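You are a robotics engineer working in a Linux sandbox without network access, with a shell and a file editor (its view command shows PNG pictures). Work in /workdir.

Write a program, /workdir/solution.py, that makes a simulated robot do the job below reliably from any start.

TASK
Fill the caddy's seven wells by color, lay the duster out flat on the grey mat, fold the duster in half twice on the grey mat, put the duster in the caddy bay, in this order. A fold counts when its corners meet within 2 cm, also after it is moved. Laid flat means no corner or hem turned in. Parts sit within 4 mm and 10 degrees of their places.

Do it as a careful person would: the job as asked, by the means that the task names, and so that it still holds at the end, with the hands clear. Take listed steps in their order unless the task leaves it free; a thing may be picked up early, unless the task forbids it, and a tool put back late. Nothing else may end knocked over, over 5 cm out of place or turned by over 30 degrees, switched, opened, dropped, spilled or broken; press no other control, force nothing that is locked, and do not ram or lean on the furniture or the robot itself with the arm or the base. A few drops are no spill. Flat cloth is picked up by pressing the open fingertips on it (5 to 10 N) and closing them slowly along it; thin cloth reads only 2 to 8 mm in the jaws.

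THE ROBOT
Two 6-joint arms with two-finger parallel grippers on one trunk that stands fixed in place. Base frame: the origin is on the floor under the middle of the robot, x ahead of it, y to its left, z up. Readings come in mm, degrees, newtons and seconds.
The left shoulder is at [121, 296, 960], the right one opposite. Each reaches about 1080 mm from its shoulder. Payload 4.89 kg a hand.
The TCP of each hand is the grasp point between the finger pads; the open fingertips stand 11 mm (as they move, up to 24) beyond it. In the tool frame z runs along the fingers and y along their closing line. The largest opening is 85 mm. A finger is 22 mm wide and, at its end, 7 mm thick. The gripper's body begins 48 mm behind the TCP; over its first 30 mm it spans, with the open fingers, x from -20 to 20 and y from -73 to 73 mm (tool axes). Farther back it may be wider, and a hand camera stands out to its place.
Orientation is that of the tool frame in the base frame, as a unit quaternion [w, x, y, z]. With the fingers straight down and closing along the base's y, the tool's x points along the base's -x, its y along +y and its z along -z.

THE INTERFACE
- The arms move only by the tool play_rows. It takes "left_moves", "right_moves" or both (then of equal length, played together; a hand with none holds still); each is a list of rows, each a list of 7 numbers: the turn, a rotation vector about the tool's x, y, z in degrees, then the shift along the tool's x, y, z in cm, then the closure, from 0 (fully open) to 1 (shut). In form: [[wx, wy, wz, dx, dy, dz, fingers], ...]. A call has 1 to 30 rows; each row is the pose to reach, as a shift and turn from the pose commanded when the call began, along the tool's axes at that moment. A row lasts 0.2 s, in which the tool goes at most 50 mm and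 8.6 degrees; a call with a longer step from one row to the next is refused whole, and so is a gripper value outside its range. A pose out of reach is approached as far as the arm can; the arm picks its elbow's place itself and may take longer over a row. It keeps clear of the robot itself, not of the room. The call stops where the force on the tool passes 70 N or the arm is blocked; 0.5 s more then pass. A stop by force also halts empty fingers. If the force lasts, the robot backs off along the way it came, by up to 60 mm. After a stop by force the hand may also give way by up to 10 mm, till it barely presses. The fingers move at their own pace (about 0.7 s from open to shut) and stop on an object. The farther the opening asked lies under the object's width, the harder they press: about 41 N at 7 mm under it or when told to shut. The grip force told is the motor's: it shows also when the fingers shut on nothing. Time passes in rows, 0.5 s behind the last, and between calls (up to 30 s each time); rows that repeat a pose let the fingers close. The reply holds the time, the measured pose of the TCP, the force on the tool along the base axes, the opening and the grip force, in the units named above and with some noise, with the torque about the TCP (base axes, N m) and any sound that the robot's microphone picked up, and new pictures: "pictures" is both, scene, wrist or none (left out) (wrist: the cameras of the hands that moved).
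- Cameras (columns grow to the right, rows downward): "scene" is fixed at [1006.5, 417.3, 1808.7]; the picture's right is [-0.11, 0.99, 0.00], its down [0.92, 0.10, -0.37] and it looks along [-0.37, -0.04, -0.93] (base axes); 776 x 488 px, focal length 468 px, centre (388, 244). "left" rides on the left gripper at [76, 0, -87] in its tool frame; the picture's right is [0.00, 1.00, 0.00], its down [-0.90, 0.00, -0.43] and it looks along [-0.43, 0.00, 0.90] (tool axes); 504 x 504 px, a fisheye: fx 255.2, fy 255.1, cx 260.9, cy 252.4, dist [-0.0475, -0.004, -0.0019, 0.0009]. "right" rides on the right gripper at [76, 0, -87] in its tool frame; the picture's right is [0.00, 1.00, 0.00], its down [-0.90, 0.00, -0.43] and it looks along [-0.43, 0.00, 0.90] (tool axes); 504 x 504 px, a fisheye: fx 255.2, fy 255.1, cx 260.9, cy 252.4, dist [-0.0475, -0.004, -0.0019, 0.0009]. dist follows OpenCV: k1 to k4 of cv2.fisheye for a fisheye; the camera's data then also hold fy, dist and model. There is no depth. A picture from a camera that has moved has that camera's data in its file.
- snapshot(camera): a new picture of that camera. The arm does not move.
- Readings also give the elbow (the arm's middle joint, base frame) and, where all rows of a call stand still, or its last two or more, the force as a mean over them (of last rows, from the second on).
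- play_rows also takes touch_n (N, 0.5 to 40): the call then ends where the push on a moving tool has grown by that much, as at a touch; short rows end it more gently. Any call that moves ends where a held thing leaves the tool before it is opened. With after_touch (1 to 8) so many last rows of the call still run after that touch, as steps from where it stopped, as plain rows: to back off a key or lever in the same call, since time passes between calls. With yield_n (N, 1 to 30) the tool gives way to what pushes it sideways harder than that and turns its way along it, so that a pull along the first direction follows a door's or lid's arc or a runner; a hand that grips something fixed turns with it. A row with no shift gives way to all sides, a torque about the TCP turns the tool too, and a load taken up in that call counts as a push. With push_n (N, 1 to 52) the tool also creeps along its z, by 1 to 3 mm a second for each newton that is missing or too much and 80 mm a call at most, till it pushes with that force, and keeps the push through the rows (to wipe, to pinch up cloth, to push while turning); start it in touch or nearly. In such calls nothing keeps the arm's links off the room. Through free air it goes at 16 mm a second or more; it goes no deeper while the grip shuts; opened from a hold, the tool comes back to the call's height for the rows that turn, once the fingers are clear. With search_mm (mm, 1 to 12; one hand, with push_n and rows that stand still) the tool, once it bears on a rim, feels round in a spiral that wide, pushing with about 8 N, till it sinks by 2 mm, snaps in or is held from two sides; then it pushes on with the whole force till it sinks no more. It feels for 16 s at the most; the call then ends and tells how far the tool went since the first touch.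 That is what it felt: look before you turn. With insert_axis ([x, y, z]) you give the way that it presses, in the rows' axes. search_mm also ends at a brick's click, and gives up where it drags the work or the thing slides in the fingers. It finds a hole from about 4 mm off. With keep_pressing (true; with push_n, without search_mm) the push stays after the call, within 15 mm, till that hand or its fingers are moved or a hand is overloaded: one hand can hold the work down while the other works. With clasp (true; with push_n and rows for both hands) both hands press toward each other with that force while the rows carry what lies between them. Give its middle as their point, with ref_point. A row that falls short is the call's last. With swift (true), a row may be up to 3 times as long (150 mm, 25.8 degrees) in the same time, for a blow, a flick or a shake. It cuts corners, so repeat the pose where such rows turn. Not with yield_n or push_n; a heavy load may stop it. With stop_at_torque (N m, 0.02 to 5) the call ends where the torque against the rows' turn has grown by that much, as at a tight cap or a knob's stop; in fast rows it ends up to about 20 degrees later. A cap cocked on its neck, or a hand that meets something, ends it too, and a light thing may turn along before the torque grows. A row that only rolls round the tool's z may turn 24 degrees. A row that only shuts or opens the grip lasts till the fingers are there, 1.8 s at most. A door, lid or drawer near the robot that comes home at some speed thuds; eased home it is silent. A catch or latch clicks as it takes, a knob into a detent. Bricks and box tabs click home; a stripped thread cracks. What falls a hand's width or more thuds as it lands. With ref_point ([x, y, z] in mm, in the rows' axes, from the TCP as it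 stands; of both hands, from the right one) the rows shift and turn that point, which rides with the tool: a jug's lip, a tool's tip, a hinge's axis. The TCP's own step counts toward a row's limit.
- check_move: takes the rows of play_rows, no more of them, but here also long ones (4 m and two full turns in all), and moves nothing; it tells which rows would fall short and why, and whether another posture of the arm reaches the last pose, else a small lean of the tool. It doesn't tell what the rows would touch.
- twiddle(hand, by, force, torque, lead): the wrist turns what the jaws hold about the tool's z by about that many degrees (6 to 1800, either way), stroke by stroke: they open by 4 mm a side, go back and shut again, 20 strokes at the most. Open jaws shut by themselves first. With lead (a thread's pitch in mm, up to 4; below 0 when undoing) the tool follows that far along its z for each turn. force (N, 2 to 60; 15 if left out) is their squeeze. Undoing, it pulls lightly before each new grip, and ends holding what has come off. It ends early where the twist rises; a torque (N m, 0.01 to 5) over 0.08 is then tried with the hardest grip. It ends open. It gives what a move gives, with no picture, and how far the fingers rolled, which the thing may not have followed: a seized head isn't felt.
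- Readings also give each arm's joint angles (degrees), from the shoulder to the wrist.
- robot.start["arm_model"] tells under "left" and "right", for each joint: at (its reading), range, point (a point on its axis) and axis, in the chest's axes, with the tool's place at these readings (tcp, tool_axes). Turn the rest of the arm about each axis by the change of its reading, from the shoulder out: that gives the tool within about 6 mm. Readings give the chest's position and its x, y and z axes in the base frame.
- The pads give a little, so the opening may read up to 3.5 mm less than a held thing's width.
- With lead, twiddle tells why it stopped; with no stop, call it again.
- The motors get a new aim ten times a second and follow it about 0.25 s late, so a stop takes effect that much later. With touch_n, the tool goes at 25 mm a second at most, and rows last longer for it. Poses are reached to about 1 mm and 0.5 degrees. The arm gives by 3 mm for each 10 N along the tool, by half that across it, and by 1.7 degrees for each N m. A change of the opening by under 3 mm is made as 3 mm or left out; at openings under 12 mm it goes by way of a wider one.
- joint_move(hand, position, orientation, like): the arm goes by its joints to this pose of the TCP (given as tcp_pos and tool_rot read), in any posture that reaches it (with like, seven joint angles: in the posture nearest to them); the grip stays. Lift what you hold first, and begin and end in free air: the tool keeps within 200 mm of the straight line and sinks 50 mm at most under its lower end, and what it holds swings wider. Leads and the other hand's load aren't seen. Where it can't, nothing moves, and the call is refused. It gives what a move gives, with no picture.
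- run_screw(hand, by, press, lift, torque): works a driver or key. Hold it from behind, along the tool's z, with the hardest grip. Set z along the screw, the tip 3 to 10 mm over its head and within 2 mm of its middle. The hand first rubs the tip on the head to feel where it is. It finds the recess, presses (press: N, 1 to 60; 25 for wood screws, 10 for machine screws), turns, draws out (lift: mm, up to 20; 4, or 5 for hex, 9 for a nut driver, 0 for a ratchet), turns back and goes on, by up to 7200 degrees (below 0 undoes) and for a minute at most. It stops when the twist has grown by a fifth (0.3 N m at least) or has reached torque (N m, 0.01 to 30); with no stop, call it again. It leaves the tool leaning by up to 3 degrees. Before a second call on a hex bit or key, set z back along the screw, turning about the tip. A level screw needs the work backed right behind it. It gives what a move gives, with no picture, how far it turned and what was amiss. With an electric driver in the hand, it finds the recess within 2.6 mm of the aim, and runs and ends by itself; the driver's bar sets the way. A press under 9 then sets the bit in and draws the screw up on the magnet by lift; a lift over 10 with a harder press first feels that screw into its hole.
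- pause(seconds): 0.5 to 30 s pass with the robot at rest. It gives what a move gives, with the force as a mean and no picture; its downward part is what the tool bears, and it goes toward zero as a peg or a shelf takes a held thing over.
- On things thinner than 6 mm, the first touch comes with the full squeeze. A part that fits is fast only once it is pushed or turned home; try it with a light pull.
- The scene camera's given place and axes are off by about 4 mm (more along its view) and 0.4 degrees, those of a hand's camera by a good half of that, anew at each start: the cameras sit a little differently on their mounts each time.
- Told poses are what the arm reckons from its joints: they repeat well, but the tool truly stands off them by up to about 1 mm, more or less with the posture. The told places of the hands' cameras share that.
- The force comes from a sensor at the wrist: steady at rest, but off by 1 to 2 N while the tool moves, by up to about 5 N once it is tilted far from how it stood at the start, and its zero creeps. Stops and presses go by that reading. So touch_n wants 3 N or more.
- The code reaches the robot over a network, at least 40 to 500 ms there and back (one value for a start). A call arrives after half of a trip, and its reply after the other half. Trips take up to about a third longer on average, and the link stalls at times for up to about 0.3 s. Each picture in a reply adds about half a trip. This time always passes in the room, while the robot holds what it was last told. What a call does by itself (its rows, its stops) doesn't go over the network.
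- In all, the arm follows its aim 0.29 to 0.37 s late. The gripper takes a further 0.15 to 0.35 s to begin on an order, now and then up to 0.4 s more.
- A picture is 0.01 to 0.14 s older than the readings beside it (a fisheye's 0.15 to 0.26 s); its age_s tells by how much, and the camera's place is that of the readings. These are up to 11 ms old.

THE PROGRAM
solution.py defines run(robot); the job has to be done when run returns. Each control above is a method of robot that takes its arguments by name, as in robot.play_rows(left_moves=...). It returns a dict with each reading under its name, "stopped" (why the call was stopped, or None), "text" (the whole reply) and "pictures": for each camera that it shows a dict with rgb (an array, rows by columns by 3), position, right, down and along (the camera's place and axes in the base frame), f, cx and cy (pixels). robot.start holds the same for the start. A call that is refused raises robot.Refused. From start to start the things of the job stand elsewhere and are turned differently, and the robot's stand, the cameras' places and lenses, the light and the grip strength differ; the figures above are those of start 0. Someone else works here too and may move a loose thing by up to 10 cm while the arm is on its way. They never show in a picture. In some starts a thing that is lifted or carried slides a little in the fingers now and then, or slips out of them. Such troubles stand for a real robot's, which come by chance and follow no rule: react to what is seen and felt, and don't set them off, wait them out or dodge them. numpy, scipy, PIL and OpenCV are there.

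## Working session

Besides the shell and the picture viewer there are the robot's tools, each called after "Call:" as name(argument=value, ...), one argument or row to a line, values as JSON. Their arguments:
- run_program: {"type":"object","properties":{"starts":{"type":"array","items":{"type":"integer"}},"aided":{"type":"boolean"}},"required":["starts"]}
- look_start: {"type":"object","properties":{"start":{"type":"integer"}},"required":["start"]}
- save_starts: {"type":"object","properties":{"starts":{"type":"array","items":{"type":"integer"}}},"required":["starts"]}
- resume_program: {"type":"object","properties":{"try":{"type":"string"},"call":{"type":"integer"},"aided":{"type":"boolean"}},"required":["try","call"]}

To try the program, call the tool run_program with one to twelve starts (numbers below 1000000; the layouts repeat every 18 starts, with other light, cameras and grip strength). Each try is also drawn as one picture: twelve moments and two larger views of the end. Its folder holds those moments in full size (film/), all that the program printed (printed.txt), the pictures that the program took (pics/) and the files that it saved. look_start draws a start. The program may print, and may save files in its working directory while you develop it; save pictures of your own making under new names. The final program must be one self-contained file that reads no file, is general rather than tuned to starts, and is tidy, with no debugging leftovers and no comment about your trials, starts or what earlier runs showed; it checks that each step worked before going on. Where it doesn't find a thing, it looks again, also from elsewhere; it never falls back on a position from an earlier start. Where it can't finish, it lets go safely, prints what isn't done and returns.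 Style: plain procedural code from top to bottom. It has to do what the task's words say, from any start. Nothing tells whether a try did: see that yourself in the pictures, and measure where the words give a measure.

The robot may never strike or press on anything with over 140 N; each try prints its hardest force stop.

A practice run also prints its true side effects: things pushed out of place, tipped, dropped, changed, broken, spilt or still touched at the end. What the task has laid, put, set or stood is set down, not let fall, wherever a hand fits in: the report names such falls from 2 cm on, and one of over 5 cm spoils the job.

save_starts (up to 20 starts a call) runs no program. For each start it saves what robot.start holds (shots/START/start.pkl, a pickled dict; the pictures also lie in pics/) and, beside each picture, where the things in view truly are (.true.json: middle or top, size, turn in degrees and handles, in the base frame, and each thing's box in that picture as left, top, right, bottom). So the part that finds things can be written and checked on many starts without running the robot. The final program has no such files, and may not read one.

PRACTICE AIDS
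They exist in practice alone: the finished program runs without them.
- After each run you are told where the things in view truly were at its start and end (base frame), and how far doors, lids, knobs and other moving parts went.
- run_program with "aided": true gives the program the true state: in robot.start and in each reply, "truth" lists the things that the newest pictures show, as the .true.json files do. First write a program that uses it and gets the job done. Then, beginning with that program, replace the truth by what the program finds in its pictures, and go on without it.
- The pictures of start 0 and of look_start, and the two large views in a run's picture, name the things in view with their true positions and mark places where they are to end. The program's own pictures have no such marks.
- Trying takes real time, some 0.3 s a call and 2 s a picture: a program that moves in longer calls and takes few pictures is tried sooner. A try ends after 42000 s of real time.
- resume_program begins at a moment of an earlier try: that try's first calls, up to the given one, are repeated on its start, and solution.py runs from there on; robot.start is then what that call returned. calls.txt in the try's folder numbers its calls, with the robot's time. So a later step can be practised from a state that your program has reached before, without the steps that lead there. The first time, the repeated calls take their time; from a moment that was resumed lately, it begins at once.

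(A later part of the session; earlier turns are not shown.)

```bash
cd /workdir/dev; cat kin.py; cat e5.py; echo ------; cat e6.py; echo ------; cat dbg.py; cat e2.py e7.py mk.sh
```

```text
def read_arms(start):
    """Link lengths of both arms, from the arm model."""
    arms = {}
    for hand, model in start['arm_model'].items():
        pts = np.array(model['point']) + start['chest position']
        n = np.array(model['axis'][1])
        flat = lambda v: np.linalg.norm(v - (v @ n) * n)
        along = np.array(model['axis'][5])
        tool_z = np.array(model['axis'][6])
        wrist = pts[5] + ((pts[6] - pts[5]) @ along) * along
        arms[hand] = dict(base=pts[0], side=(wrist - pts[0]) @ n, upper=flat(pts[3] - pts[1]), fore=flat(pts[4] - pts[3]),
                          neck=flat(wrist - pts[4]), hand=abs((np.array(model['tcp']) + start['chest position'] - wrist) @ tool_z))
    return arms


def posture(hand, p, R):
    """Spare reach (mm), roll of the last joint (degrees) and the arm's joints as points, elbow up."""
    arm = S['arms'][hand]
    base = to_bench(arm['base'])
    wrist = p - arm['hand'] * R[:, 2]
    d = wrist - base
    phi = np.arctan2(d[1], d[0]) - np.arcsin(np.clip(arm['side'] / np.hypot(d[0], d[1]), -1, 1))
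    out, n = np.array([np.cos(phi), np.sin(phi), 0.0]), np.array([-np.sin(phi), np.cos(phi), 0.0])
    u = unit(np.cross(R[:, 2], n))
    e = wrist - arm['neck'] * u - base
    r, h = e @ out, e[2]
    span = np.hypot(r, h)
    a, b = arm['upper'], arm['fore']
    rise = np.arctan2(h, r) + np.arccos(np.clip((a * a + span * span - b * b) / (2 * a * span), -1, 1))
    elbow = base + a * (np.cos(rise) * out + np.sin(rise) * UP)
    roll = np.degrees(np.arctan2(R[:, 1] @ -u, R[:, 0] @ -u))
    return a + b - span, roll, [base, elbow, base + r * out + h * UP, wrist - arm['neck'] * u, wrist, p]


def travel(hand, p, R, opening=None, speed=240.0):
    """Straight to a pose through free air, rolling the way that the last joint allows."""
    p0, R0 = pose(hand)
    r0, r1 = posture(hand, p0, R0)[1], posture(hand, p, R)[1]
    n = int(abs(r1 - r0) // 24) + 1
    stops = []
    for t in np.arange(1, n) / n:
        q, z = p0 + t * (p - p0), unit(R0[:, 2] + t * (R[:, 2] - R0[:, 2]))
        y = unit(np.cross(z, [1.0, 0.0, 0.0]))
        Q = np.column_stack([np.cross(y, z), y, z])
        stops.append((q, Q @ turn(UP, posture(hand, q, Q)[1] - r0 - t * (r1 - r0)), opening))
    return move(hand, *stops, (p, R, opening), speed=speed)


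def margin(hand, p, R):
    """How far (mm) a pose stays from the arm's limits and from the walls."""
    spare, roll, joints = posture(hand, p, R)
    arm = np.array(joints[1:5])[:, :2] + ARM_RADIUS
    bulk = (p + HAND_BULK @ R.T)[:, :2] + 22.0
    return min(spare - 6.0, 2.0 * (169.0 - abs(roll)), np.min(WALLS - arm), np.min(WALLS - bulk))


def shoulder(hand):
    return to_bench(S['arms'][hand]['base'])


def park(hand, wider=0.0):
    """Draws a hand back from the bench, out of the other's way and of the scene camera's view."""
    yaw = wider + (130.0 if hand == 'left' else 90.0)
    p = at(shoulder(hand)[:2] + 420.0 * heading(yaw), 1050.0)
    if np.linalg.norm(pose(hand)[0] - p) > 20.0:
        travel(hand, p, tool_rot(yaw))


def look(hand):
    move(hand, (None, None, None, 1))
    return snap(hand)


def look_from(hand, spot, height, opening=None):
    """A picture of the hand's camera from about this place, the camera above the fingers."""
    ahead = bearing(spot[:2] - shoulder(hand)[:2])
    side = 1.0 if posture(hand, *pose(hand))[1] > -90.0 else -1.0
    options = []
    for short in (0.0, 60.0, 120.0, 200.0):
        for tilt in (12.0, 24.0):
            for yaw in ahead + np.arange(-90.0, 91.0, 10.0):
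                R = reach_rot(yaw, tilt)
                p = at(spot[:2] - (0.25 * (height - TABLE) + short) * heading(yaw), height) - R @ LENS
                roll = posture(hand, p, R)[1]
                if margin(hand, p, R) > 0:
                    options.append((short + tilt + abs(yaw - ahead) / 3 + 40 * (roll * side < 0), p, R))
    if not options:
        raise Trouble('a place on the bench is out of sight')
    travel(hand, *min(options, key=lambda o: o[0])[1:], opening)
    return look(hand)


def slide(hand,xy,shift,R,W,push=5.):
    move(hand,(tip_pose(at(xy,MAT_TOP+55),R,W),R,W))
    press({hand:(xy,R)},W,push)
    move(hand,(pose(hand)[0]+at(shift,0),None,None,7),(None,None,None,2),push_n=push)
    move(hand,(pose(hand)[0]+8*UP,None,None,2),(pose(hand)[0]+55*UP,))


def run(robot):
    dbg_begin(robot,9)
    ring=survey()
    hem, crease = midline(ring, 90.0)
    ring = measure((hem + crease) / 2, bearing(hem - crease), MAT_TOP + 4.0)
    hem, crease = midline(ring, 90.0)
    log(hem,crease)
    n='right'; w='left'
    inward = unit(crease-hem)
    Q=tool_rot(bearing(inward),55.)
    travel(w, tip_pose(at(hem-135*inward,MAT_TOP+25),Q),Q,85.)
    R=tool_rot(bearing(inward)+180)
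    log(posture(n,at(hem,750),R)[1])
    travel(n,tip_pose(at(crease-40*inward,MAT_TOP+60),R),R,80.)
    dbg_diff('start',w)
    slide(n,crease-40*inward,22*inward,R,80.); dbg_diff('slid',w)
    move(n,(tip_pose(at(hem+3*inward,MAT_TOP+55),R,50.),R,50.))
    press({n:(hem+3*inward,R)},50.); dbg_diff('pressed',n)
    gather([n]); dbg_diff('gathered',w)
    move(n,(pose(n)[0]+25*UP,),(pose(n)[0]+4*UP,),speed=60.); move(n,(None,None,50.,3),(None,None,None,2),(pose(n)[0]+55*UP,)); dbg_diff('released',w); snap(n)
    slide(n,crease-45*inward,-22*inward,R,85.); dbg_diff('back',w)
    park(w); survey()
------


def run(robot):
    dbg_begin(robot,9)
    ring=survey()
    hem, crease = midline(ring, 90.0)
    ring = measure((hem + crease) / 2, bearing(hem - crease), MAT_TOP + 4.0)
    hem, crease = midline(ring, 90.0)
    log(hem,crease)
    far, near = 'right','left'
    inward = unit(crease - hem)
    cl=bearing(inward) - 90.0
    grips = {near: (hem + 20 * inward, cl), far: (hem + 122 * inward, cl)}
    for ln,lf in ((20,-12),(24,-14),(28,-14),(28,-24)):
        tracks = plan_fold(grips, np.array([100.0, -110.0]), 90.0, 0.0, [(260.0, 125.0), (150.0, 93.0)], {near: ln, far: lf})
        if tracks: break
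    log(ln,lf)
    grips = {hand: (grips[hand][0], reaching(hand, *tracks[hand][0])[1]) for hand in (far, near)}
    over = lambda hand, z, w=0.0: (tip_pose(at(grips[hand][0], MAT_TOP + z), grips[hand][1], w), grips[hand][1], w)
    travel(far, *over(far, 80.0, 60.0))
    travel(near, *over(near, 70.0, 56.))
    take=lambda h,z,W: move(h, over(h, z, W), *[over(h, z, w) for w in (0.66*W, 0.33*W, 0.0)], (None, None, None, 1), speed=80.0)
    take(near,4.,56.); dbg_diff('near',near)
    move(near, over(near, 45.0), over(near, 14.0), speed=80.0); dbg_diff('arched',far)
    take(far,5.,60.); dbg_diff('far',far)
    done = follow(tracks, 1, 6)
    dbg_cloth('hanging', near); snap(far)
    done = done and follow(tracks, 6, 7)
    dbg_cloth('touch', near)
    done = done and follow(tracks, 7, 8)
    dbg_cloth('trailing', near)
    done = done and follow(tracks, 8)
    dbg_cloth('down', near)
    let_go(HANDS)
    survey()
------


import time
T0=time.time()
def log(*a):
    with open('log.txt','a') as f: print('%4d'%S['now'].get('clock',0),*a,file=f)
def tr(name):
    return [x for x in S['now'].get('truth') or [] if x['name'] in name]
def dbg_part(xy,R):
    T=[to_bench(x['centre'])[:2] for x in tr(('paint pot','wax stick'))]
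    if T:
        d=xy-min(T,key=lambda t:dist(t,xy)); log('  seen-true along,left',(axes(bearing(R[:,2]))@d).round(1))
def dbg_parts():
    if 'truth' not in S['now']: return
    S['now'].update(truth=S['robot'].snapshot(camera='scene').get('truth'))
    log('  parts',[(int(x['size'][0]),to_bench(x['centre']).round().astype(int).tolist(),x['tilt']) for x in tr(('paint pot','wax stick'))])
DROP=set()
def dbg_drop(hand,k):
    if k not in DROP: return False
    DROP.discard(k); p,R=pose(hand)
    move(hand,(p,turn(at(heading(bearing(R[:,2])+30+S['now']['clock']*37%120),0),-34 if k<3 else -20)@R)); move(hand,(None,None,width(hand)+8,1),(None,None,None,4)); move(hand,(p,R,0.0)); return True
np.set_printoptions(precision=2,suppress=True,linewidth=170,legacy='1.25')
def dbg_cloth(tag,cam=None):
    if 'truth' not in S['now']: return
    if cam: note(S['robot'].snapshot(camera=cam))
    d=tr(('duster',))
    if not d: return log(tag,'unseen')
    d=d[0]; C=np.array([to_bench(c) for c in d['own_corners']]); C[:,2]-=722
    G=np.linalg.norm(C[:,None]-C,axis=2); pairs=min(max(G[0,1],G[2,3]),max(G[0,3],G[1,2]))
    log('TRUE',tag,' '.join('(%d,%d,%d)'%tuple(c.round()) for c in C),'top',d['top_z']-722,'open',d['lies_open'],'pairs %d all %d'%(pairs,G.max()),'w',width('left'),width('right'))
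MATS=[{'top': [582.0, 547.0, 722.0], 'yaw': -45.0}, {'top': [798.0, 25.0, 722.0], 'yaw': -90.0}, {'top': [582.0, 547.0, 722.0], 'yaw': -45.0}, {'top': [798.0, 25.0, 722.0], 'yaw': -90.0}, {'top': [582.0, 547.0, 722.0], 'yaw': -45.0}, {'top': [582.0, 547.0, 722.0], 'yaw': -45.0}, {'top': [798.0, -25.0, 722.0], 'yaw': -90.0}, {'top': [798.0, -25.0, 722.0], 'yaw': -90.0}, {'top': [582.0, 547.0, 722.0], 'yaw': -45.0}, {'top': [798.0, -125.0, 722.0], 'yaw': -90.0}, {'top': [798.0, 25.0, 722.0], 'yaw': -90.0}, {'top': [582.0, 547.0, 722.0], 'yaw': -45.0}, {'top': [798.0, -25.0, 722.0], 'yaw': -90.0}, {'top': [582.0, 547.0, 722.0], 'yaw': -45.0}, {'top': [798.0, -25.0, 722.0], 'yaw': -90.0}, {'top': [798.0, -25.0, 722.0], 'yaw': -90.0}, {'top': [798.0, 25.0, 722.0], 'yaw': -90.0}, {'top': [582.0, 547.0, 722.0], 'yaw': -45.0}]
def dbg_begin(robot,start=None):
    begin(robot)
    for h in HANDS: S['opening'][h]=width(h) if width(h)>8 else 0.0
    m=MATS[start%18] if start is not None else [x for x in note(robot.snapshot(camera='scene'))['truth'] if x['name']=='grey mat'][0]
    S['origin']=at(m['top'],0); S['bench']=turn(UP,-m['yaw'])
    S['oblique']=dist(shoulder('right'),(0,0))>1000.
    S['lead']='left' if S['oblique'] else 'right'
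    S['caddy']=np.array([508.,42.]),0.
V={}
def dbg_diff(tag,cam):
    note(S['robot'].snapshot(camera=cam)); d=tr(('duster',))
    if not d: return log(tag,'unseen')
    C=np.array([to_bench(c) for c in d[0]['own_corners']])
    log(tag,'span01 %d span32 %d'%(dist(C[0],C[1]),dist(C[3],C[2])),(C[3]-C[0]).round(),(C[2]-C[1]).round(),'w',width('left'),width('right'))


def run(robot):
    dbg_begin(robot)
    try:
        log(fold_once(survey()))
        log(fold_again(survey()))
        ring=survey(); log(share(ring),four_corners(ring).round().tolist())
    except Trouble as e: log(e)


def run(robot):
    dbg_begin(robot,9)
    log(stow(survey()))
    survey()
cd /workdir/dev; cat core.py kin.py see.py parts.py cloth.py "$@" > ../solution.py; python3 -m py_compile ../solution.py
```

```bash
cd /workdir/dev; cat see.py; sed -n 1,140p parts.py
```

```text
def project(pic, points):
    """Pixels of points given in the base frame."""
    d = np.asarray(points, float) - pic['position']
    x, y, z = d @ pic['right'], d @ pic['down'], d @ pic['along']
    if pic.get('model') == 'fisheye':
        r = np.hypot(x, y) + 1e-9
        t = np.arctan2(r, z)
        k = np.polyval([*pic['dist'][::-1], 1.0], t * t) * t / r
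        k = np.where(t < 1.08, k, 1e3)
    else:
        k = 1.0 / np.maximum(z, 1e-3)
    return np.stack([pic['cx'] + pic['f'] * k * x, pic['cy'] + pic.get('fy', pic['f']) * k * y], -1)


def colours(pic, xy, z):
    """What the picture shows at a grid of places at height z; NaN out of view."""
    uv = project(pic, np.dstack([xy, np.broadcast_to(z, xy.shape[:2])])).astype(np.float32)
    return cv2.remap(pic['rgb'].astype(np.float32), uv[..., 0], uv[..., 1], cv2.INTER_LINEAR, borderValue=(np.nan,) * 3)


def tone(rgb):
    return np.log(rgb + 25.0)


def fit_ring(pic, centre, z, radius, slack=3.0):
    """Centre, radius and edge share of the round edge nearest to a guess."""
    centre = np.array(centre[:2], float)
    rays = heading(np.arange(0, 360, 5.0)).T
    for reach in (slack, 1.5):
        radii = radius + np.arange(-reach - 0.5, reach + 0.6, 0.125)
        patch = np.nan_to_num(np.sqrt(colours(pic, centre + rays[:, None] * radii[None, :, None], z)))
        edge = np.linalg.norm(patch[:, 8:] - patch[:, :-8], axis=2)
        edge = cv2.GaussianBlur(edge, (7, 1), 1.5)
        found, strength = radii[4:-4][edge.argmax(1)], edge.max(1)
        A = np.column_stack([rays, np.ones(len(rays))])
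        trust = np.minimum(strength / 1.0, 1.0)
        fit = np.array([0.0, 0.0, np.median(found)])
        for scale in (reach, 1.0, 0.5, 0.3, 0.3, 0.3):
            w = trust / (1 + ((A @ fit - found) / scale) ** 2) + 1e-6
            fit = np.linalg.lstsq(A * w[:, None], found * w, rcond=None)[0]
        centre, radius = centre + fit[:2], fit[2]
    return centre, radius, float(np.mean((abs(A @ fit - found) < 0.6) & (strength > 0.25)))


def plan_grid(centre, half, step, yaw=0.0):
    """Places of a top view's pixels: columns along the frame's x, rows along its y."""
    xs, ys = (np.arange(-round(h / step), round(h / step) + 1) * step for h in half)
    return np.asarray(centre[:2], float) + np.dstack(np.meshgrid(xs, ys)) @ axes(yaw)


def contrast(image, blur):
    """Light and dark against the surroundings, from -1 to 1; 0 out of view."""
    grey = tone(image.mean(2))
    seen = np.isfinite(grey).astype(np.float32)
    grey = np.nan_to_num(grey)
    around = cv2.GaussianBlur(grey, (0, 0), blur) / (cv2.GaussianBlur(seen, (0, 0), blur) + 1e-6)
    return (np.tanh((grey - around) / 0.15) * seen).astype(np.float32)


def best_match(field, grid, pattern, yaws):
    """Score, place and turn at which a pattern fits a top view best."""
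    side = int(np.hypot(*pattern.shape)) // 2
    middle = (np.array(pattern.shape[::-1]) - 1) / 2
    best = (-1.0, None, None)
    for yaw in yaws:
        A = axes(yaw).T
        turned = cv2.warpAffine(pattern, np.column_stack([A, side - A @ middle]), (2 * side + 1, 2 * side + 1))
        score = cv2.filter2D(field, -1, turned, borderType=cv2.BORDER_CONSTANT) / np.sum(pattern ** 2)
        spot = np.unravel_index(score.argmax(), score.shape)
        best = max(best, (float(score[spot]), grid[spot], float(yaw)), key=lambda b: b[0])
    return best


def mat_edges(pic, centre, yaw, slack):
    """Points on the mat's outline near a guess of it, with the outward direction there."""
    along = np.linspace(-0.9, 0.9, 30)
    sides = np.array([[1.0, 0.0], [0.0, 1.0], [-1.0, 0.0], [0.0, -1.0]])
    spots = np.concatenate([(side + along[:, None] * side[::-1]) * MAT_HALF for side in sides]) @ axes(yaw) + centre
    outward = np.repeat(sides, len(along), axis=0)
    steps = np.arange(-slack - 3, slack + 3.1, 0.5)
    strip = colours(pic, spots[:, None] + (outward @ axes(yaw))[:, None] * steps[None, :, None], MAT_TOP).mean(2)
    rise = cv2.GaussianBlur(np.nan_to_num(strip[:, 12:] - strip[:, :-12]), (9, 1), 2.0)
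    good = (rise.max(1) > 25) & np.isfinite(strip).all(1)
    return (spots + outward @ axes(yaw) * steps[6:-6][rise.argmax(1)][:, None])[good], outward[good]


def fit_mat(pic, centre, yaw):
    """The mat's middle and turn from its outline, and the share of the outline that fits."""
    for slack in (14.0, 6.0):
        points, outward = mat_edges(pic, centre, yaw, slack)
        if len(points) < 20:
            return centre, yaw, 0.0
        miss = lambda v: np.sum((points - v[:2]) @ axes(v[2]).T * outward, 1) - abs(outward) @ MAT_HALF * v[3]
        fit = least_squares(miss, [*centre, yaw, 1.0], loss='cauchy', f_scale=1.5).x
        centre, yaw = fit[:2], fit[2]
    return centre, yaw, np.sum(abs(miss(fit)) < 2.5) / 120


def find_mat(pic):
    grid = plan_grid((750.0, 150.0), (600.0, 800.0), 6.0)
    drawn = np.where((abs(plan_grid((0, 0), MAT_HALF + 36, 6.0)) < MAT_HALF).all(2), 60.0, 160.0)
    _, centre, yaw = best_match(contrast(colours(pic, grid, MAT_TOP), 3.0), grid, contrast(drawn[..., None], 3.0), np.arange(0, 180, 3))
    return fit_mat(pic, centre, yaw if heading(yaw + 90.0) @ centre > 0 else yaw - 180.0)


def without_hand(pic):
    """A hand camera's picture with the rows that show the fingers blanked."""
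    rgb = pic['rgb'].astype(np.float32)
    rgb[int(pic['cy']) + 14:] = np.nan
    return {**pic, 'rgb': rgb}


def true_up(hand, pic):
    """Corrects the hand camera's sideways place by the seam between the shut fingers."""
    p, R = pose(hand)
    across, along = np.meshgrid(np.arange(-12.0, 12.0, 0.1), np.arange(-2.0, 16.0))
    points = p + np.dstack([np.full_like(across, 11.0), across, along]) @ R.T
    profile = ndimage.gaussian_filter1d(tone(colours(pic, points[..., :2], points[..., 2])).mean((0, 2)), 3.0)
    dip = np.minimum(profile[:-50], profile[50:]) - profile[25:-25]
    if dip.max() > 0.12:
        S['lens_shift'][hand][0] -= across[0, 25 + dip.argmax()]
    log('true_up', hand, dip.max().round(2), S['lens_shift']) #DBG


def colour_gap(a, b, shade=0.4):
    """Difference of two tones, in which light and shade count by this share only."""
    d = a - b
    return np.linalg.norm(d - (1.0 - shade) * d.mean(-1, keepdims=True), axis=-1)


# ---------------------------------------------------------------- the caddy

POT, STICK = 19.5, 9.5                     # radii
PART_HEIGHT = {POT: 52.0, STICK: 50.0}
DECK, RIM, WELL_FLOOR = 740.0, 745.0, 726.0
WELLS = [(POT, np.array([x, 41.0])) for x in (-68.0, 0.0, 68.0)] + [(STICK, np.array([x, -23.0])) for x in (-75.0, -25.0, 25.0, 75.0)]
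LABEL_GAP = {POT: 32.3, STICK: 23.0}       # from a well toward the bay
DECK_HALF = np.array([99.0, 68.0])
BAY = np.array([0.0, -154.0])              # places on the caddy are told from the middle of its deck
LIFT = 64.0                                # carries a part over the others


def on_caddy(spot):
    centre, yaw = S['caddy']
    return centre + spot @ axes(yaw)


def over_caddy(places, spare=0.0):
    centre, yaw = S['caddy']
    local = (places - centre) @ axes(yaw).T
    return (abs(local[..., 0]) < DECK_HALF[0] + spare) & (local[..., 1] < DECK_HALF[1] + spare) & (local[..., 1] > BAY[1] - DECK_HALF[0] - spare)


def near_wells(spare):
    grid = plan_grid((0, 0), DECK_HALF, 2.5)
    return np.any([dist(grid, spot) < radius + spare for radius, spot in WELLS], axis=0)


def find_caddy(pic, centre, half):
    """Score, middle and turn of the deck: by its empty wells at first, later by its labels and grain."""
    grid = plan_grid(centre, half, 2.5)
    pattern = S.get('deck', contrast(np.where(near_wells(0.5), 25.0, 120.0)[..., None], 5.0))
    field = contrast(colours(pic, grid, DECK), 5.0)
    yaw = best_match(field, grid, pattern, np.arange(0, 360, 5))[2]
    return best_match(field, grid, pattern, yaw + np.arange(-4, 5))


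def sight_caddy(hand):
    """Finds the caddy with the hand's camera, looking round its last known place."""
    for shift in [(0.0, 0.0), (-60.0, 0.0), (0.0, 80.0), (0.0, -80.0), (-160.0, 0.0)]:
        spot = S['caddy'][0] + shift
        pic = look_from(hand, spot, 1000.0)
        score, centre, yaw = find_caddy(without_hand(pic), spot, (240.0, 240.0))
        log('sight_caddy', round(score, 2), centre, yaw) #DBG
        if score > 0.4:
            S['caddy'] = centre, yaw
            if dist(centre, spot) < 75.0:
                return pic
    raise Trouble('the caddy is not to be seen')


def read_caddy(hand):
    """Measures the empty deck, corrects the camera's place along its view by the deck's size, and reads the labels' colours."""
    for attempt in range(6):
        pic = sight_caddy(hand)
        rings = [fit_ring(pic, on_caddy(spot), DECK, radius + 0.5, 5.0) for radius, spot in WELLS]
        good = [(ring[0], spot) for ring, (_, spot) in zip(rings, WELLS) if ring[2] > 0.65]
        if len(good) < 4:
            S['caddy'] = S['caddy'][0] + 30.0 * heading(120.0 * attempt), S['caddy'][1]
            continue
        seen, drawn = (np.array([complex(*g[k]) for g in good]) for k in (0, 1))
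        scale, shift = np.polyfit(drawn, seen, 1)
        S['caddy'] = centre, yaw = np.array([shift.real, shift.imag]), np.degrees(np.angle(scale))
        too_high = (pic['position'][2] - DECK) * (1.0 - 1.0 / abs(scale))
        S['lens_shift'][hand][2] -= too_high / pic['along'][2]
        log('read_caddy', len(good), centre, round(yaw, 2), round(too_high, 1)) #DBG
        if abs(too_high) < 1.0:
            break
    else:
        raise Trouble('the wells are not to be made out')
    S['deck'] = contrast(colours(pic, plan_grid(centre, DECK_HALF, 2.5, yaw), DECK), 5.0) * ~near_wells(7.0)
    borders = plan_grid((0, 0), (18.0, 6.5), 0.5)[[0, 1, -2, -1]]
    S['labels'] = [tone(np.nanmedian(colours(pic, on_caddy(spot - [0.0, LABEL_GAP[radius]] + borders), DECK), axis=(0, 1))) for radius, spot in WELLS]
    log('labels', (np.exp(S['labels']) - 25).round().astype(int).tolist()) #DBG


def label_gap(tones, k):
    return 1.5 * np.percentile(colour_gap(tones, S['labels'][k], 0.17), 35)


def matches(tones, k, allowance):
    """Whether some tones are those of well k's label rather than of another well of its size."""
    gaps = [label_gap(tones, j) if well[0] == WELLS[k][0] else np.inf for j, well in enumerate(WELLS)]
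    log('  colour', k, np.round(gaps, 2)) #DBG
    return gaps[k] <= min(gaps) + allowance and gaps[k] < 0.6


def top_tones(pic, xy, z, radius):
    return np.nan_to_num(tone(colours(pic, plan_grid(xy, (radius / 2, radius / 2), 1.0), z)))


def unfilled_wells(hand):
    pic = sight_caddy(hand)
    return {k for k, (radius, spot) in enumerate(WELLS)
            if not matches(top_tones(pic, on_caddy(spot), WELL_FLOOR + PART_HEIGHT[radius], radius), k, 0.15)}


# ---------------------------------------------------------------- finding the parts

def outline(pic, centre, axis, radius):
    """Points just inside and just outside a part's outline, as the camera casts it on the level of its middle."""
    side = unit(np.cross(axis, [0.3, 0.5, 0.8]))
    ring = radius * heading(np.arange(0.0, 360.0, 15.0)).T @ [side, np.cross(axis, side)]
    rays = centre - pic['position'] + np.concatenate([ring + axis * PART_HEIGHT[radius] / 2, ring - axis * PART_HEIGHT[radius] / 2])
    cast = rays[:, :2] / rays[:, 2:] * (centre - pic['position'])[2] + (pic['position'] - centre)[:2]
    hull = cv2.convexHull(np.float32(cast))[:, 0]
    hull = np.vstack([hull, hull[:1]])
    run = np.r_[0.0, np.cumsum(dist(hull[1:], hull[:-1]))]
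    points = np.column_stack([np.interp(np.arange(32) / 32 * run[-1], run, c) for c in hull.T])
    outward = (np.roll(points, -1, 0) - np.roll(points, 1, 0))[:, ::-1] * [1.0, -1.0]
    outward /= np.linalg.norm(outward, axis=1, keepdims=True)
    return np.concatenate([points - 3.0 * outward, points + 2.2 * outward, 0.4 * points[::2]])


def outline_fit(pic, spots, z, axis, radius):
    """How well a part's outline follows edges of the picture at each of some close places, and the tones inside it."""
    seen = tone(colours(pic, spots[:, None] + outline(pic, at(spots.mean(0), z), axis, radius), z))
    inner, outer = seen[:, :32], seen[:, 32:64]
    along = sum(np.minimum(colour_gap(side, np.roll(side, 1, 1)), colour_gap(side, np.roll(side, -1, 1))) for side in (inner, outer))
    edges = np.nan_to_num(np.maximum(colour_gap(inner, outer) - along, 0.0))
    return np.tanh(edges / 0.12).mean(1), np.nan_to_num(np.concatenate([inner, seen[:, 64:]], 1))


def find_parts(pic, centre, half, radius, lying, before=None):
    """Likely parts of one size in a stretch of the bench: fit, place, tones and the bearing of a lying one.
    What looks the same in an earlier picture counts for less."""
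    z = TABLE + (radius if lying else PART_HEIGHT[radius] / 2)
    axis = lambda yaw: at(heading(yaw), 0.0) if lying else UP
    found = []
    for tile in plan_grid(centre, half, 39.0).reshape(-1, 2):
        spots = plan_grid(tile, (18.0, 18.0), 3.0).reshape(-1, 2)
        for yaw in range(0, 180, 15) if lying else [0]:
            fit = outline_fit(pic, spots, z, axis(yaw), radius)[0]
            found.append((fit.max(), spots[fit.argmax()], yaw))
    parts = []
    for rough, spot, yaw in sorted(found, key=lambda f: -f[0]):
        if rough > 0.4 and (spot < WALLS - radius + 8.0).all() and all(dist(spot, part[1]) > 1.5 * radius for part in parts):
            spots = plan_grid(spot, (4.0, 4.0), 1.0).reshape(-1, 2)
```

```bash
cd /workdir/dev; sed -n 140,425p parts.py; cat e3.py
```

```text
            spots = plan_grid(spot, (4.0, 4.0), 1.0).reshape(-1, 2)
            fits = [(*outline_fit(pic, spots, z, axis(a), radius), a) for a in (yaw + np.arange(-10, 11, 2.5) if lying else [0])]
            fit, own, yaw = max(fits, key=lambda f: f[0].max())
            best = fit.argmax()
            stale = before is not None and np.median(abs(outline_fit(before, spots, z, axis(yaw), radius)[1] - own)[best].max(1)) < 0.1
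            parts.append((float(fit[best]) - 0.4 * stale, spots[best], own[best], yaw))
    return parts


def place_parts(pic, spot, wanted, before, duds):
    """The likeliest place of each wanted part in a picture of the bench, and whether it has fallen over."""
    taken = [on_caddy(well) for k, (_, well) in enumerate(WELLS) if k not in wanted]
    seen = []
    for radius in {WELLS[k][0] for k in wanted}:
        seen += [(radius, False, *part) for part in find_parts(pic, spot, (280.0, 240.0), radius, False) if not over_caddy(part[1])]
        if before:
            seen += [(radius, True, fit - 0.05 - 0.2 * over_caddy(xy), xy, own, yaw)
                     for fit, xy, own, yaw in find_parts(pic, spot, (240.0, 200.0), radius, True, before) if all(dist(xy, t) > 22.0 for t in taken)]
    cost = np.array([[label_gap(own, k) - fit if radius == WELLS[k][0] and all(j != k or dist(xy, dud) > 20.0 for j, dud in duds) else 9.0
                      for radius, _, fit, xy, own, _ in seen] + [-0.25] * len(wanted) for k in wanted])
    log('survey', len(seen), [(wanted[i], '|_'[seen[j][1]], seen[j][3].round().astype(int).tolist(), round(cost[i, j], 2), round(min([c for c, s in zip(cost[i], seen) if dist(s[3], seen[j][3]) > 30] + [0]), 2)) for i, j in zip(*linear_sum_assignment(cost)) if j < len(seen)]) #DBG
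    return {wanted[i]: (seen[j][3], seen[j][1]) for i, j in zip(*linear_sum_assignment(cost)) if j < len(seen)}


def see_part(pic, k, xy):
    """Part k from close above: its place and, if it lies on its side, its bearing. None if it isn't there."""
    radius = WELLS[k][0]
    top = TABLE + PART_HEIGHT[radius]
    spots = plan_grid(xy, (14.0, 14.0), 1.0).reshape(-1, 2)
    middle, size, clear = fit_ring(pic, spots[outline_fit(pic, spots, (TABLE + top) / 2, UP, radius)[0].argmax()], top, radius - 0.4, 2.5)
    log(' close', middle, round(size, 1), round(clear, 2)) #DBG
    if clear > 0.7 and abs(size - radius + 0.4) < 1.3 and matches(top_tones(pic, middle, top, radius), k, 0.05):
        return middle, None
    for fit, middle, own, yaw in sorted(find_parts(pic, xy, (0.0, 0.0), radius, True), key=lambda part: -part[0]):
        log(' lying', round(fit, 2), middle, yaw) #DBG
        if fit > 0.6 + 0.2 * over_caddy(middle) and matches(own, k, 0.1):
            return middle, yaw
    return None


# ---------------------------------------------------------------- handling the parts

def holding_pose(xy, top, R):
    """The TCP's place where the pads hold an upright part just under its top."""
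    return at(xy, top - 8.0) - 10.0 * R[:, 2]


def finger_room(xy, yaw, half_width, others):
    """Least gap between the opened fingers at a part and its neighbours."""
    gap = 99.0
    for spot, size in others:
        along, across = axes(yaw) @ (spot - xy)
        gap = min(gap, np.hypot(along - np.clip(along, -24.0, 12.0), max(abs(abs(across) - half_width - 13.0) - 5.0, 0.0)) - size)
    return gap


def grip_cost(free, gap):
    return max(0.0, 20.0 - free) + 100 * (free < 0) + 3 * max(0.0, 8.0 - gap) + 50 * (gap < 1)


def plan_carry(hand, k, xy, others, tilts=(35.0, 27.0, 43.0), sides=(True, False)):
    """Headings of the tool at the part and at its well, and the tilt that it keeps between them."""
    radius, well = WELLS[k][0], on_caddy(WELLS[k][1])
    plans = []
    for tilt in tilts:
        best = {}
        for at_well, spot in enumerate((xy, well)):
            for yaw in np.arange(0.0, 360.0, 6.0):
                R = reach_rot(yaw, tilt)
                p = holding_pose(spot, TABLE + PART_HEIGHT[radius], R)
                roll = posture(hand, p, R)[1]
                free = min(margin(hand, p + shift, R) for shift in (0.0 * UP, LIFT * UP - at_well * at(3 * radius * heading(yaw), 0.0)))
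                cost = abs(abs(roll) - 140.0) / 10 + grip_cost(free, 99.0 if at_well else finger_room(xy, yaw, radius, others))
                best[at_well, roll > 0] = min(best.get((at_well, roll > 0), (np.inf, 0.0)), (cost, yaw))
        plans += [(best[0, side][0] + best[1, side][0] + abs(tilt - 35.0) / 2 + 6 * (not side), best[0, side][1], best[1, side][1], tilt) for side in sides]
    log(' plan', k, np.round(min(plans), 1)) #DBG
    return min(plans)[1:]


def holds(hand, size):
    return abs(width(hand) - size) < 5.0


def set_down(hand, p, R, opening):
    """Lowers what the hand holds till it bears, lets go and rises."""
    move(hand, (at(p, pose(hand)[0][2]), R), (p + 22.0 * UP, R), speed=120.0)
    move(hand, (p - 6.0 * UP, R, None, 8), touch_n=4.0)
    move(hand, (None, None, opening, 4))
    move(hand, (p + LIFT * UP, R), speed=110.0)


def pick_part(hand, radius, xy, R):
    """Grips the standing part under the hand and lifts it over the others."""
    p = holding_pose(xy, TABLE + PART_HEIGHT[radius], R)
    move(hand, (p + 34.0 * UP, R, 2 * radius + 16.0))
    if move(hand, (p, R), touch_n=6.0):
        move(hand, (None, None, 0.0))
        if not holds(hand, 2 * radius):
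            move(hand, (None, None, width(hand) + 12.0))
    move(hand, (p + LIFT * UP, R), speed=110.0)
    return S['opening'][hand] == 0.0 and holds(hand, 2 * radius)


def sight_well(hand, k, yaw, R):
    """Brings the held part up to well k and measures the well's middle; None if it isn't where it was."""
    radius, spot = WELLS[k]
    travel(hand, holding_pose(on_caddy(spot) - (10.0 + 2.6 * radius) * heading(yaw), TABLE + PART_HEIGHT[radius], R) + LIFT * UP, R, speed=160.0)
    if not holds(hand, 2 * radius):
        return None
    well, size, clear = fit_ring(look(hand), on_caddy(spot), DECK, radius + 0.4, 5.0)
    log(' well', well - on_caddy(spot), round(size, 2), round(clear, 2)) #DBG
    if clear < 0.65 or abs(size - radius - 0.3) > 1.0:
        return None
    S['caddy'] = well - spot @ axes(S['caddy'][1]), S['caddy'][1]
    return well


def seat_part(hand, radius, well, yaw, R):
    """Lowers the held part into a well, trying round the aim where it meets the rim."""
    for shift in [(0.0, 0.0)] + [r * heading(yaw + a) for r in (1.2, 2.4) for a in (0, 180, 60, 240, 120, 300)]:
        p = holding_pose(well + shift, TABLE + PART_HEIGHT[radius], R)
        move(hand, (at(p, pose(hand)[0][2]), R), (at(p, min(pose(hand)[0][2], p[2] + RIM - TABLE + 12.0)), R), (None, None, None, 2), speed=120.0)
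        if not holds(hand, 2 * radius):
            return False
        move(hand, (p + 2.0 * UP, R, None, 10), touch_n=4.0)
        foot = pose(hand)[0][2] - p[2] + TABLE
        log(' peck', np.round(shift, 1), round(foot, 1), width(hand)) #DBG
        if foot < RIM - 7.0 and holds(hand, 2 * radius):
            move(hand, (None, None, 2 * radius + 14.0, 3))
            move(hand, (p + LIFT * UP, R), speed=110.0)
            return True
        move(hand, (pose(hand)[0] + 6.0 * UP, R))
    move(hand, (p + LIFT * UP, R), speed=110.0)
    return False


def lying_pose(xy, level, R, opening):
    """The TCP's place with the lowest corner of the pads just above the bench under a lying part."""
    corner = finger_length(opening) * R[:, 2] - 11.0 * np.clip(2.0 * R[2, 0], -1.0, 1.0) * R[:, 0]
    return at(xy - corner[:2], level + 1.5 - finger_length(opening) * R[2, 2] + 11.0 * abs(R[2, 0]))


def grip_lying(hand, xy, R, size, spare):
    """Feels down to whatever a lying part rests on, grips the part and lifts it."""
    p = lying_pose(xy, TABLE, R, size)
    travel(hand, p + 75.0 * UP, R, size + spare)
    move(hand, (p + 50.0 * UP, R))
    move(hand, (p - 8.0 * UP, R, None, 12), touch_n=4.0)
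    move(hand, (pose(hand)[0] + 3.0 * UP, R))
    move(hand, (None, None, 0.0))
    move(hand, (pose(hand)[0] + 60.0 * UP, R), speed=100.0)
    return holds(hand, size)


def lid_end(pic, xy, yaw):
    """+1 if a lying pot's lid, which is wider than its body, points along `yaw`, else -1."""
    widths = []
    for end in (1.0, -1.0):
        grid = plan_grid(xy + 20.0 * end * heading(yaw), (2.5, POT + 5.0), 0.25, yaw)
        profile = np.nan_to_num(np.sqrt(colours(pic, grid, MAT_TOP + POT))).mean(1)
        edge = np.linalg.norm(profile[6:] - profile[:-6], axis=1)
        widths.append(len(edge) - 40 + edge[-40:].argmax() - edge[:40].argmax())
    log(' lid', np.array(widths) / 4) #DBG
    return 1.0 if widths[0] >= widths[1] else -1.0


def plan_lying_grip(hand, radius, xy, yaw, others):
    """Turn from the part's bearing, tilt and width of a grip that fits beside the neighbours: across the part or by its ends."""
    if not over_caddy(xy):
        rim = plan_grid(on_caddy(BAY * 0.6), (100.0, 160.0), 10.0, S['caddy'][1])
        others = others + [(spot, 2.0) for spot in np.concatenate([rim[0], rim[-1], rim[:, 0], rim[:, -1]]) if dist(spot, xy) < 90.0]
    grips = []
    for square in (0.0, 90.0, 180.0, 270.0):
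        size = PART_HEIGHT[radius] if square % 180 else 2 * radius
        for askew in (0.0, 12.0, -12.0, 22.0, -22.0):
            gap = finger_room(xy, yaw + square + askew, size / 2 + abs(askew) / 4, others)
            for tilt in np.arange(-24.0, 43.0, 6.0):
                R = reach_rot(yaw + square + askew, tilt)
                p = lying_pose(xy, TABLE, R, size)
                free = min(margin(hand, p, R), margin(hand, p + 75.0 * UP, R))
                grips.append((grip_cost(free, gap) + abs(tilt) / 4 + abs(askew) / 2 + size / 8, square, askew, tilt, size))
    log(' lying grip', np.round(min(grips), 1)) #DBG
    return min(grips)[1:]


def stand_up(hand, k, xy, yaw, top_end, others):
    """Takes a fallen part to the mat and stands it up there; tells its place, or None if the fingers lost it."""
    radius = WELLS[k][0]
    square, askew, tilt, size = plan_lying_grip(hand, radius, xy, yaw, others)
    if not grip_lying(hand, xy, reach_rot(yaw + square + askew, tilt), size, 14.0 + abs(askew) / 2):
        return None
    spot = np.clip(shoulder(hand)[:2], -MAT_HALF + 130.0, MAT_HALF - 130.0)
    across = bearing(spot - shoulder(hand)[:2]) - 100.0
    roll = posture(hand, *pose(hand))[1]
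    turns = [(a, reach_rot(a + square, tilt)) for a in (across, across + 180.0)]
    laid, R = min(turns, key=lambda t: abs(posture(hand, at(spot, 800.0), t[1])[1] - roll) + 999 * (margin(hand, at(spot, 800.0), t[1]) < 0))
    p = lying_pose(spot, MAT_TOP, R, size)
    travel(hand, at(p, max(pose(hand)[0][2], p[2] + 60.0)), R, speed=160.0)
    if not holds(hand, size):
        return None
    set_down(hand, p, R, size + 14.0)

    pic = look_from(hand, spot, 900.0, 85.0)
    seen = see_part(pic, k, spot)
    if seen is None or seen[1] is None:
        return None
    xy, yaw = seen
    top_end = lid_end(pic, xy, yaw) if radius == POT else top_end * np.sign(heading(yaw) @ heading(laid))
    down = yaw + 90.0 + 90.0 * top_end
    R = reach_rot(down, 45.0)
    if not grip_lying(hand, xy - 4.0 * heading(down), R, 2 * radius, 14.0):
        return None
    middle = R.T @ (at(xy, MAT_TOP + radius + 60.0) - pose(hand)[0])
    R = reach_rot(down, -45.0)
    move(hand, (at(xy, MAT_TOP + PART_HEIGHT[radius] / 2 + 45.0) - R @ middle, R, None, 14))
    if not holds(hand, 2 * radius):
        return None
    set_down(hand, at(xy, MAT_TOP + PART_HEIGHT[radius] / 2) - R @ middle, R, 2 * radius + 20.0)
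    return xy


def carry_to_well(hand, k, xy, R, well_yaw, tilt):
    """Takes a standing part to its well and seats it; where that fails, the hand ends empty."""
    radius = WELLS[k][0]
    if not pick_part(hand, radius, xy, R):
        return False
    if dbg_drop(hand, k): return False #DBG
    for _ in range(3):
        well = sight_well(hand, k, well_yaw, reach_rot(well_yaw, tilt))
        if well is not None or not holds(hand, 2 * radius):
            break
        sight_caddy(hand)
        well_yaw = plan_carry(hand, k, xy, [], [tilt], [posture(hand, *pose(hand))[1] > 0])[1]
    if well is not None and seat_part(hand, radius, well, well_yaw, reach_rot(well_yaw, tilt)):
        return True
    if holds(hand, 2 * radius):
        travel(hand, holding_pose(xy, TABLE + PART_HEIGHT[radius], R) + LIFT * UP, R, speed=160.0)
        set_down(hand, holding_pose(xy, TABLE + PART_HEIGHT[radius], R), R, 2 * radius + 16.0)
    return False


def fill_wells(hand):
    true_up(hand, look_from(hand, S['caddy'][0], 1000.0, 0.0))
    read_caddy(hand)
    wanted, places, duds, fell_from, before = set(range(len(WELLS))), {}, [], {}, None
    between = (S['caddy'][0] + [MAT_HALF[0] - 60.0, MAT_HALF[1] + 60.0]) / 2
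    views = [between + shift for shift in [(0, 0), (0, 0), (0, -200), (-220, -200), (120, 40), (-200, 0), (160, -220), (0, 60)] * 2]
    view = 0
    for _ in range(70):
        if not places:
            wanted = wanted or unfilled_wells(hand)
            if not wanted or view == len(views):
                break
            pic = without_hand(look_from(hand, views[view], 1090.0, 0.0))
            places = place_parts(pic, views[view], sorted(wanted), before, duds)
            before, view = before or pic, view + 1
            continue
        k = min(places, key=lambda j: dist(places[j][0], shoulder(hand)) + 999 * places[j][1] * (1 - 2 * over_caddy(places[j][0])))
        radius, xy = WELLS[k][0], places.pop(k)[0]
        others = [(spot, 25.0 if fallen else WELLS[j][0]) for j, (spot, fallen) in places.items()]
        pick_yaw, well_yaw, tilt = plan_carry(hand, k, xy, others)
        R = reach_rot(pick_yaw, tilt)
        travel(hand, holding_pose(xy, TABLE + PART_HEIGHT[radius], R) + LIFT * UP, R, 2 * radius + 36.0)
        seen = see_part(look(hand), k, xy)
        if seen is None:
            duds.append((k, xy))
            continue
        xy, lying = seen
        if lying is None:
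            dbg_part(xy, R) #DBG
            fell_from[k] = xy
            if carry_to_well(hand, k, xy, R, well_yaw, tilt):
                wanted.remove(k)
                view = 1
                continue
        else:
            stood = stand_up(hand, k, xy, lying, np.sign(heading(lying) @ (xy - fell_from.get(k, xy)) + 1e-6), others)
            if stood is not None:
                places[k] = stood, False
                dbg_parts() #DBG
                continue
        duds = [(k, xy)] if lying is not None else []
        places, view = {}, 1
        log('LOST', k, pose(hand)[0], width(hand)); dbg_parts() #DBG
    if wanted:
        raise Trouble('%d of the wells are not filled' % len(wanted))


def run(robot):
    begin(robot)
    centre,yaw,q=find_mat(placed(robot.start['pictures']['scene']))
    S['origin']=at(centre,0); S['bench']=turn(UP,-yaw)
    _,c,cy=find_caddy(placed(robot.start['pictures']['scene']),(0,50),(750,330))
    S['caddy']=c,cy
    hand=min(HANDS,key=lambda h:dist(shoulder(h),c))
    park('left' if hand=='right' else 'right')
    DROP.update([int(centre[0]*100)%3,3+int(centre[1]*100)%4])
    try:
        fill_wells(hand)
    except Trouble as e: print(e)
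    dbg_parts()
    print(S['now']['clock'],time.time()-T0)
```

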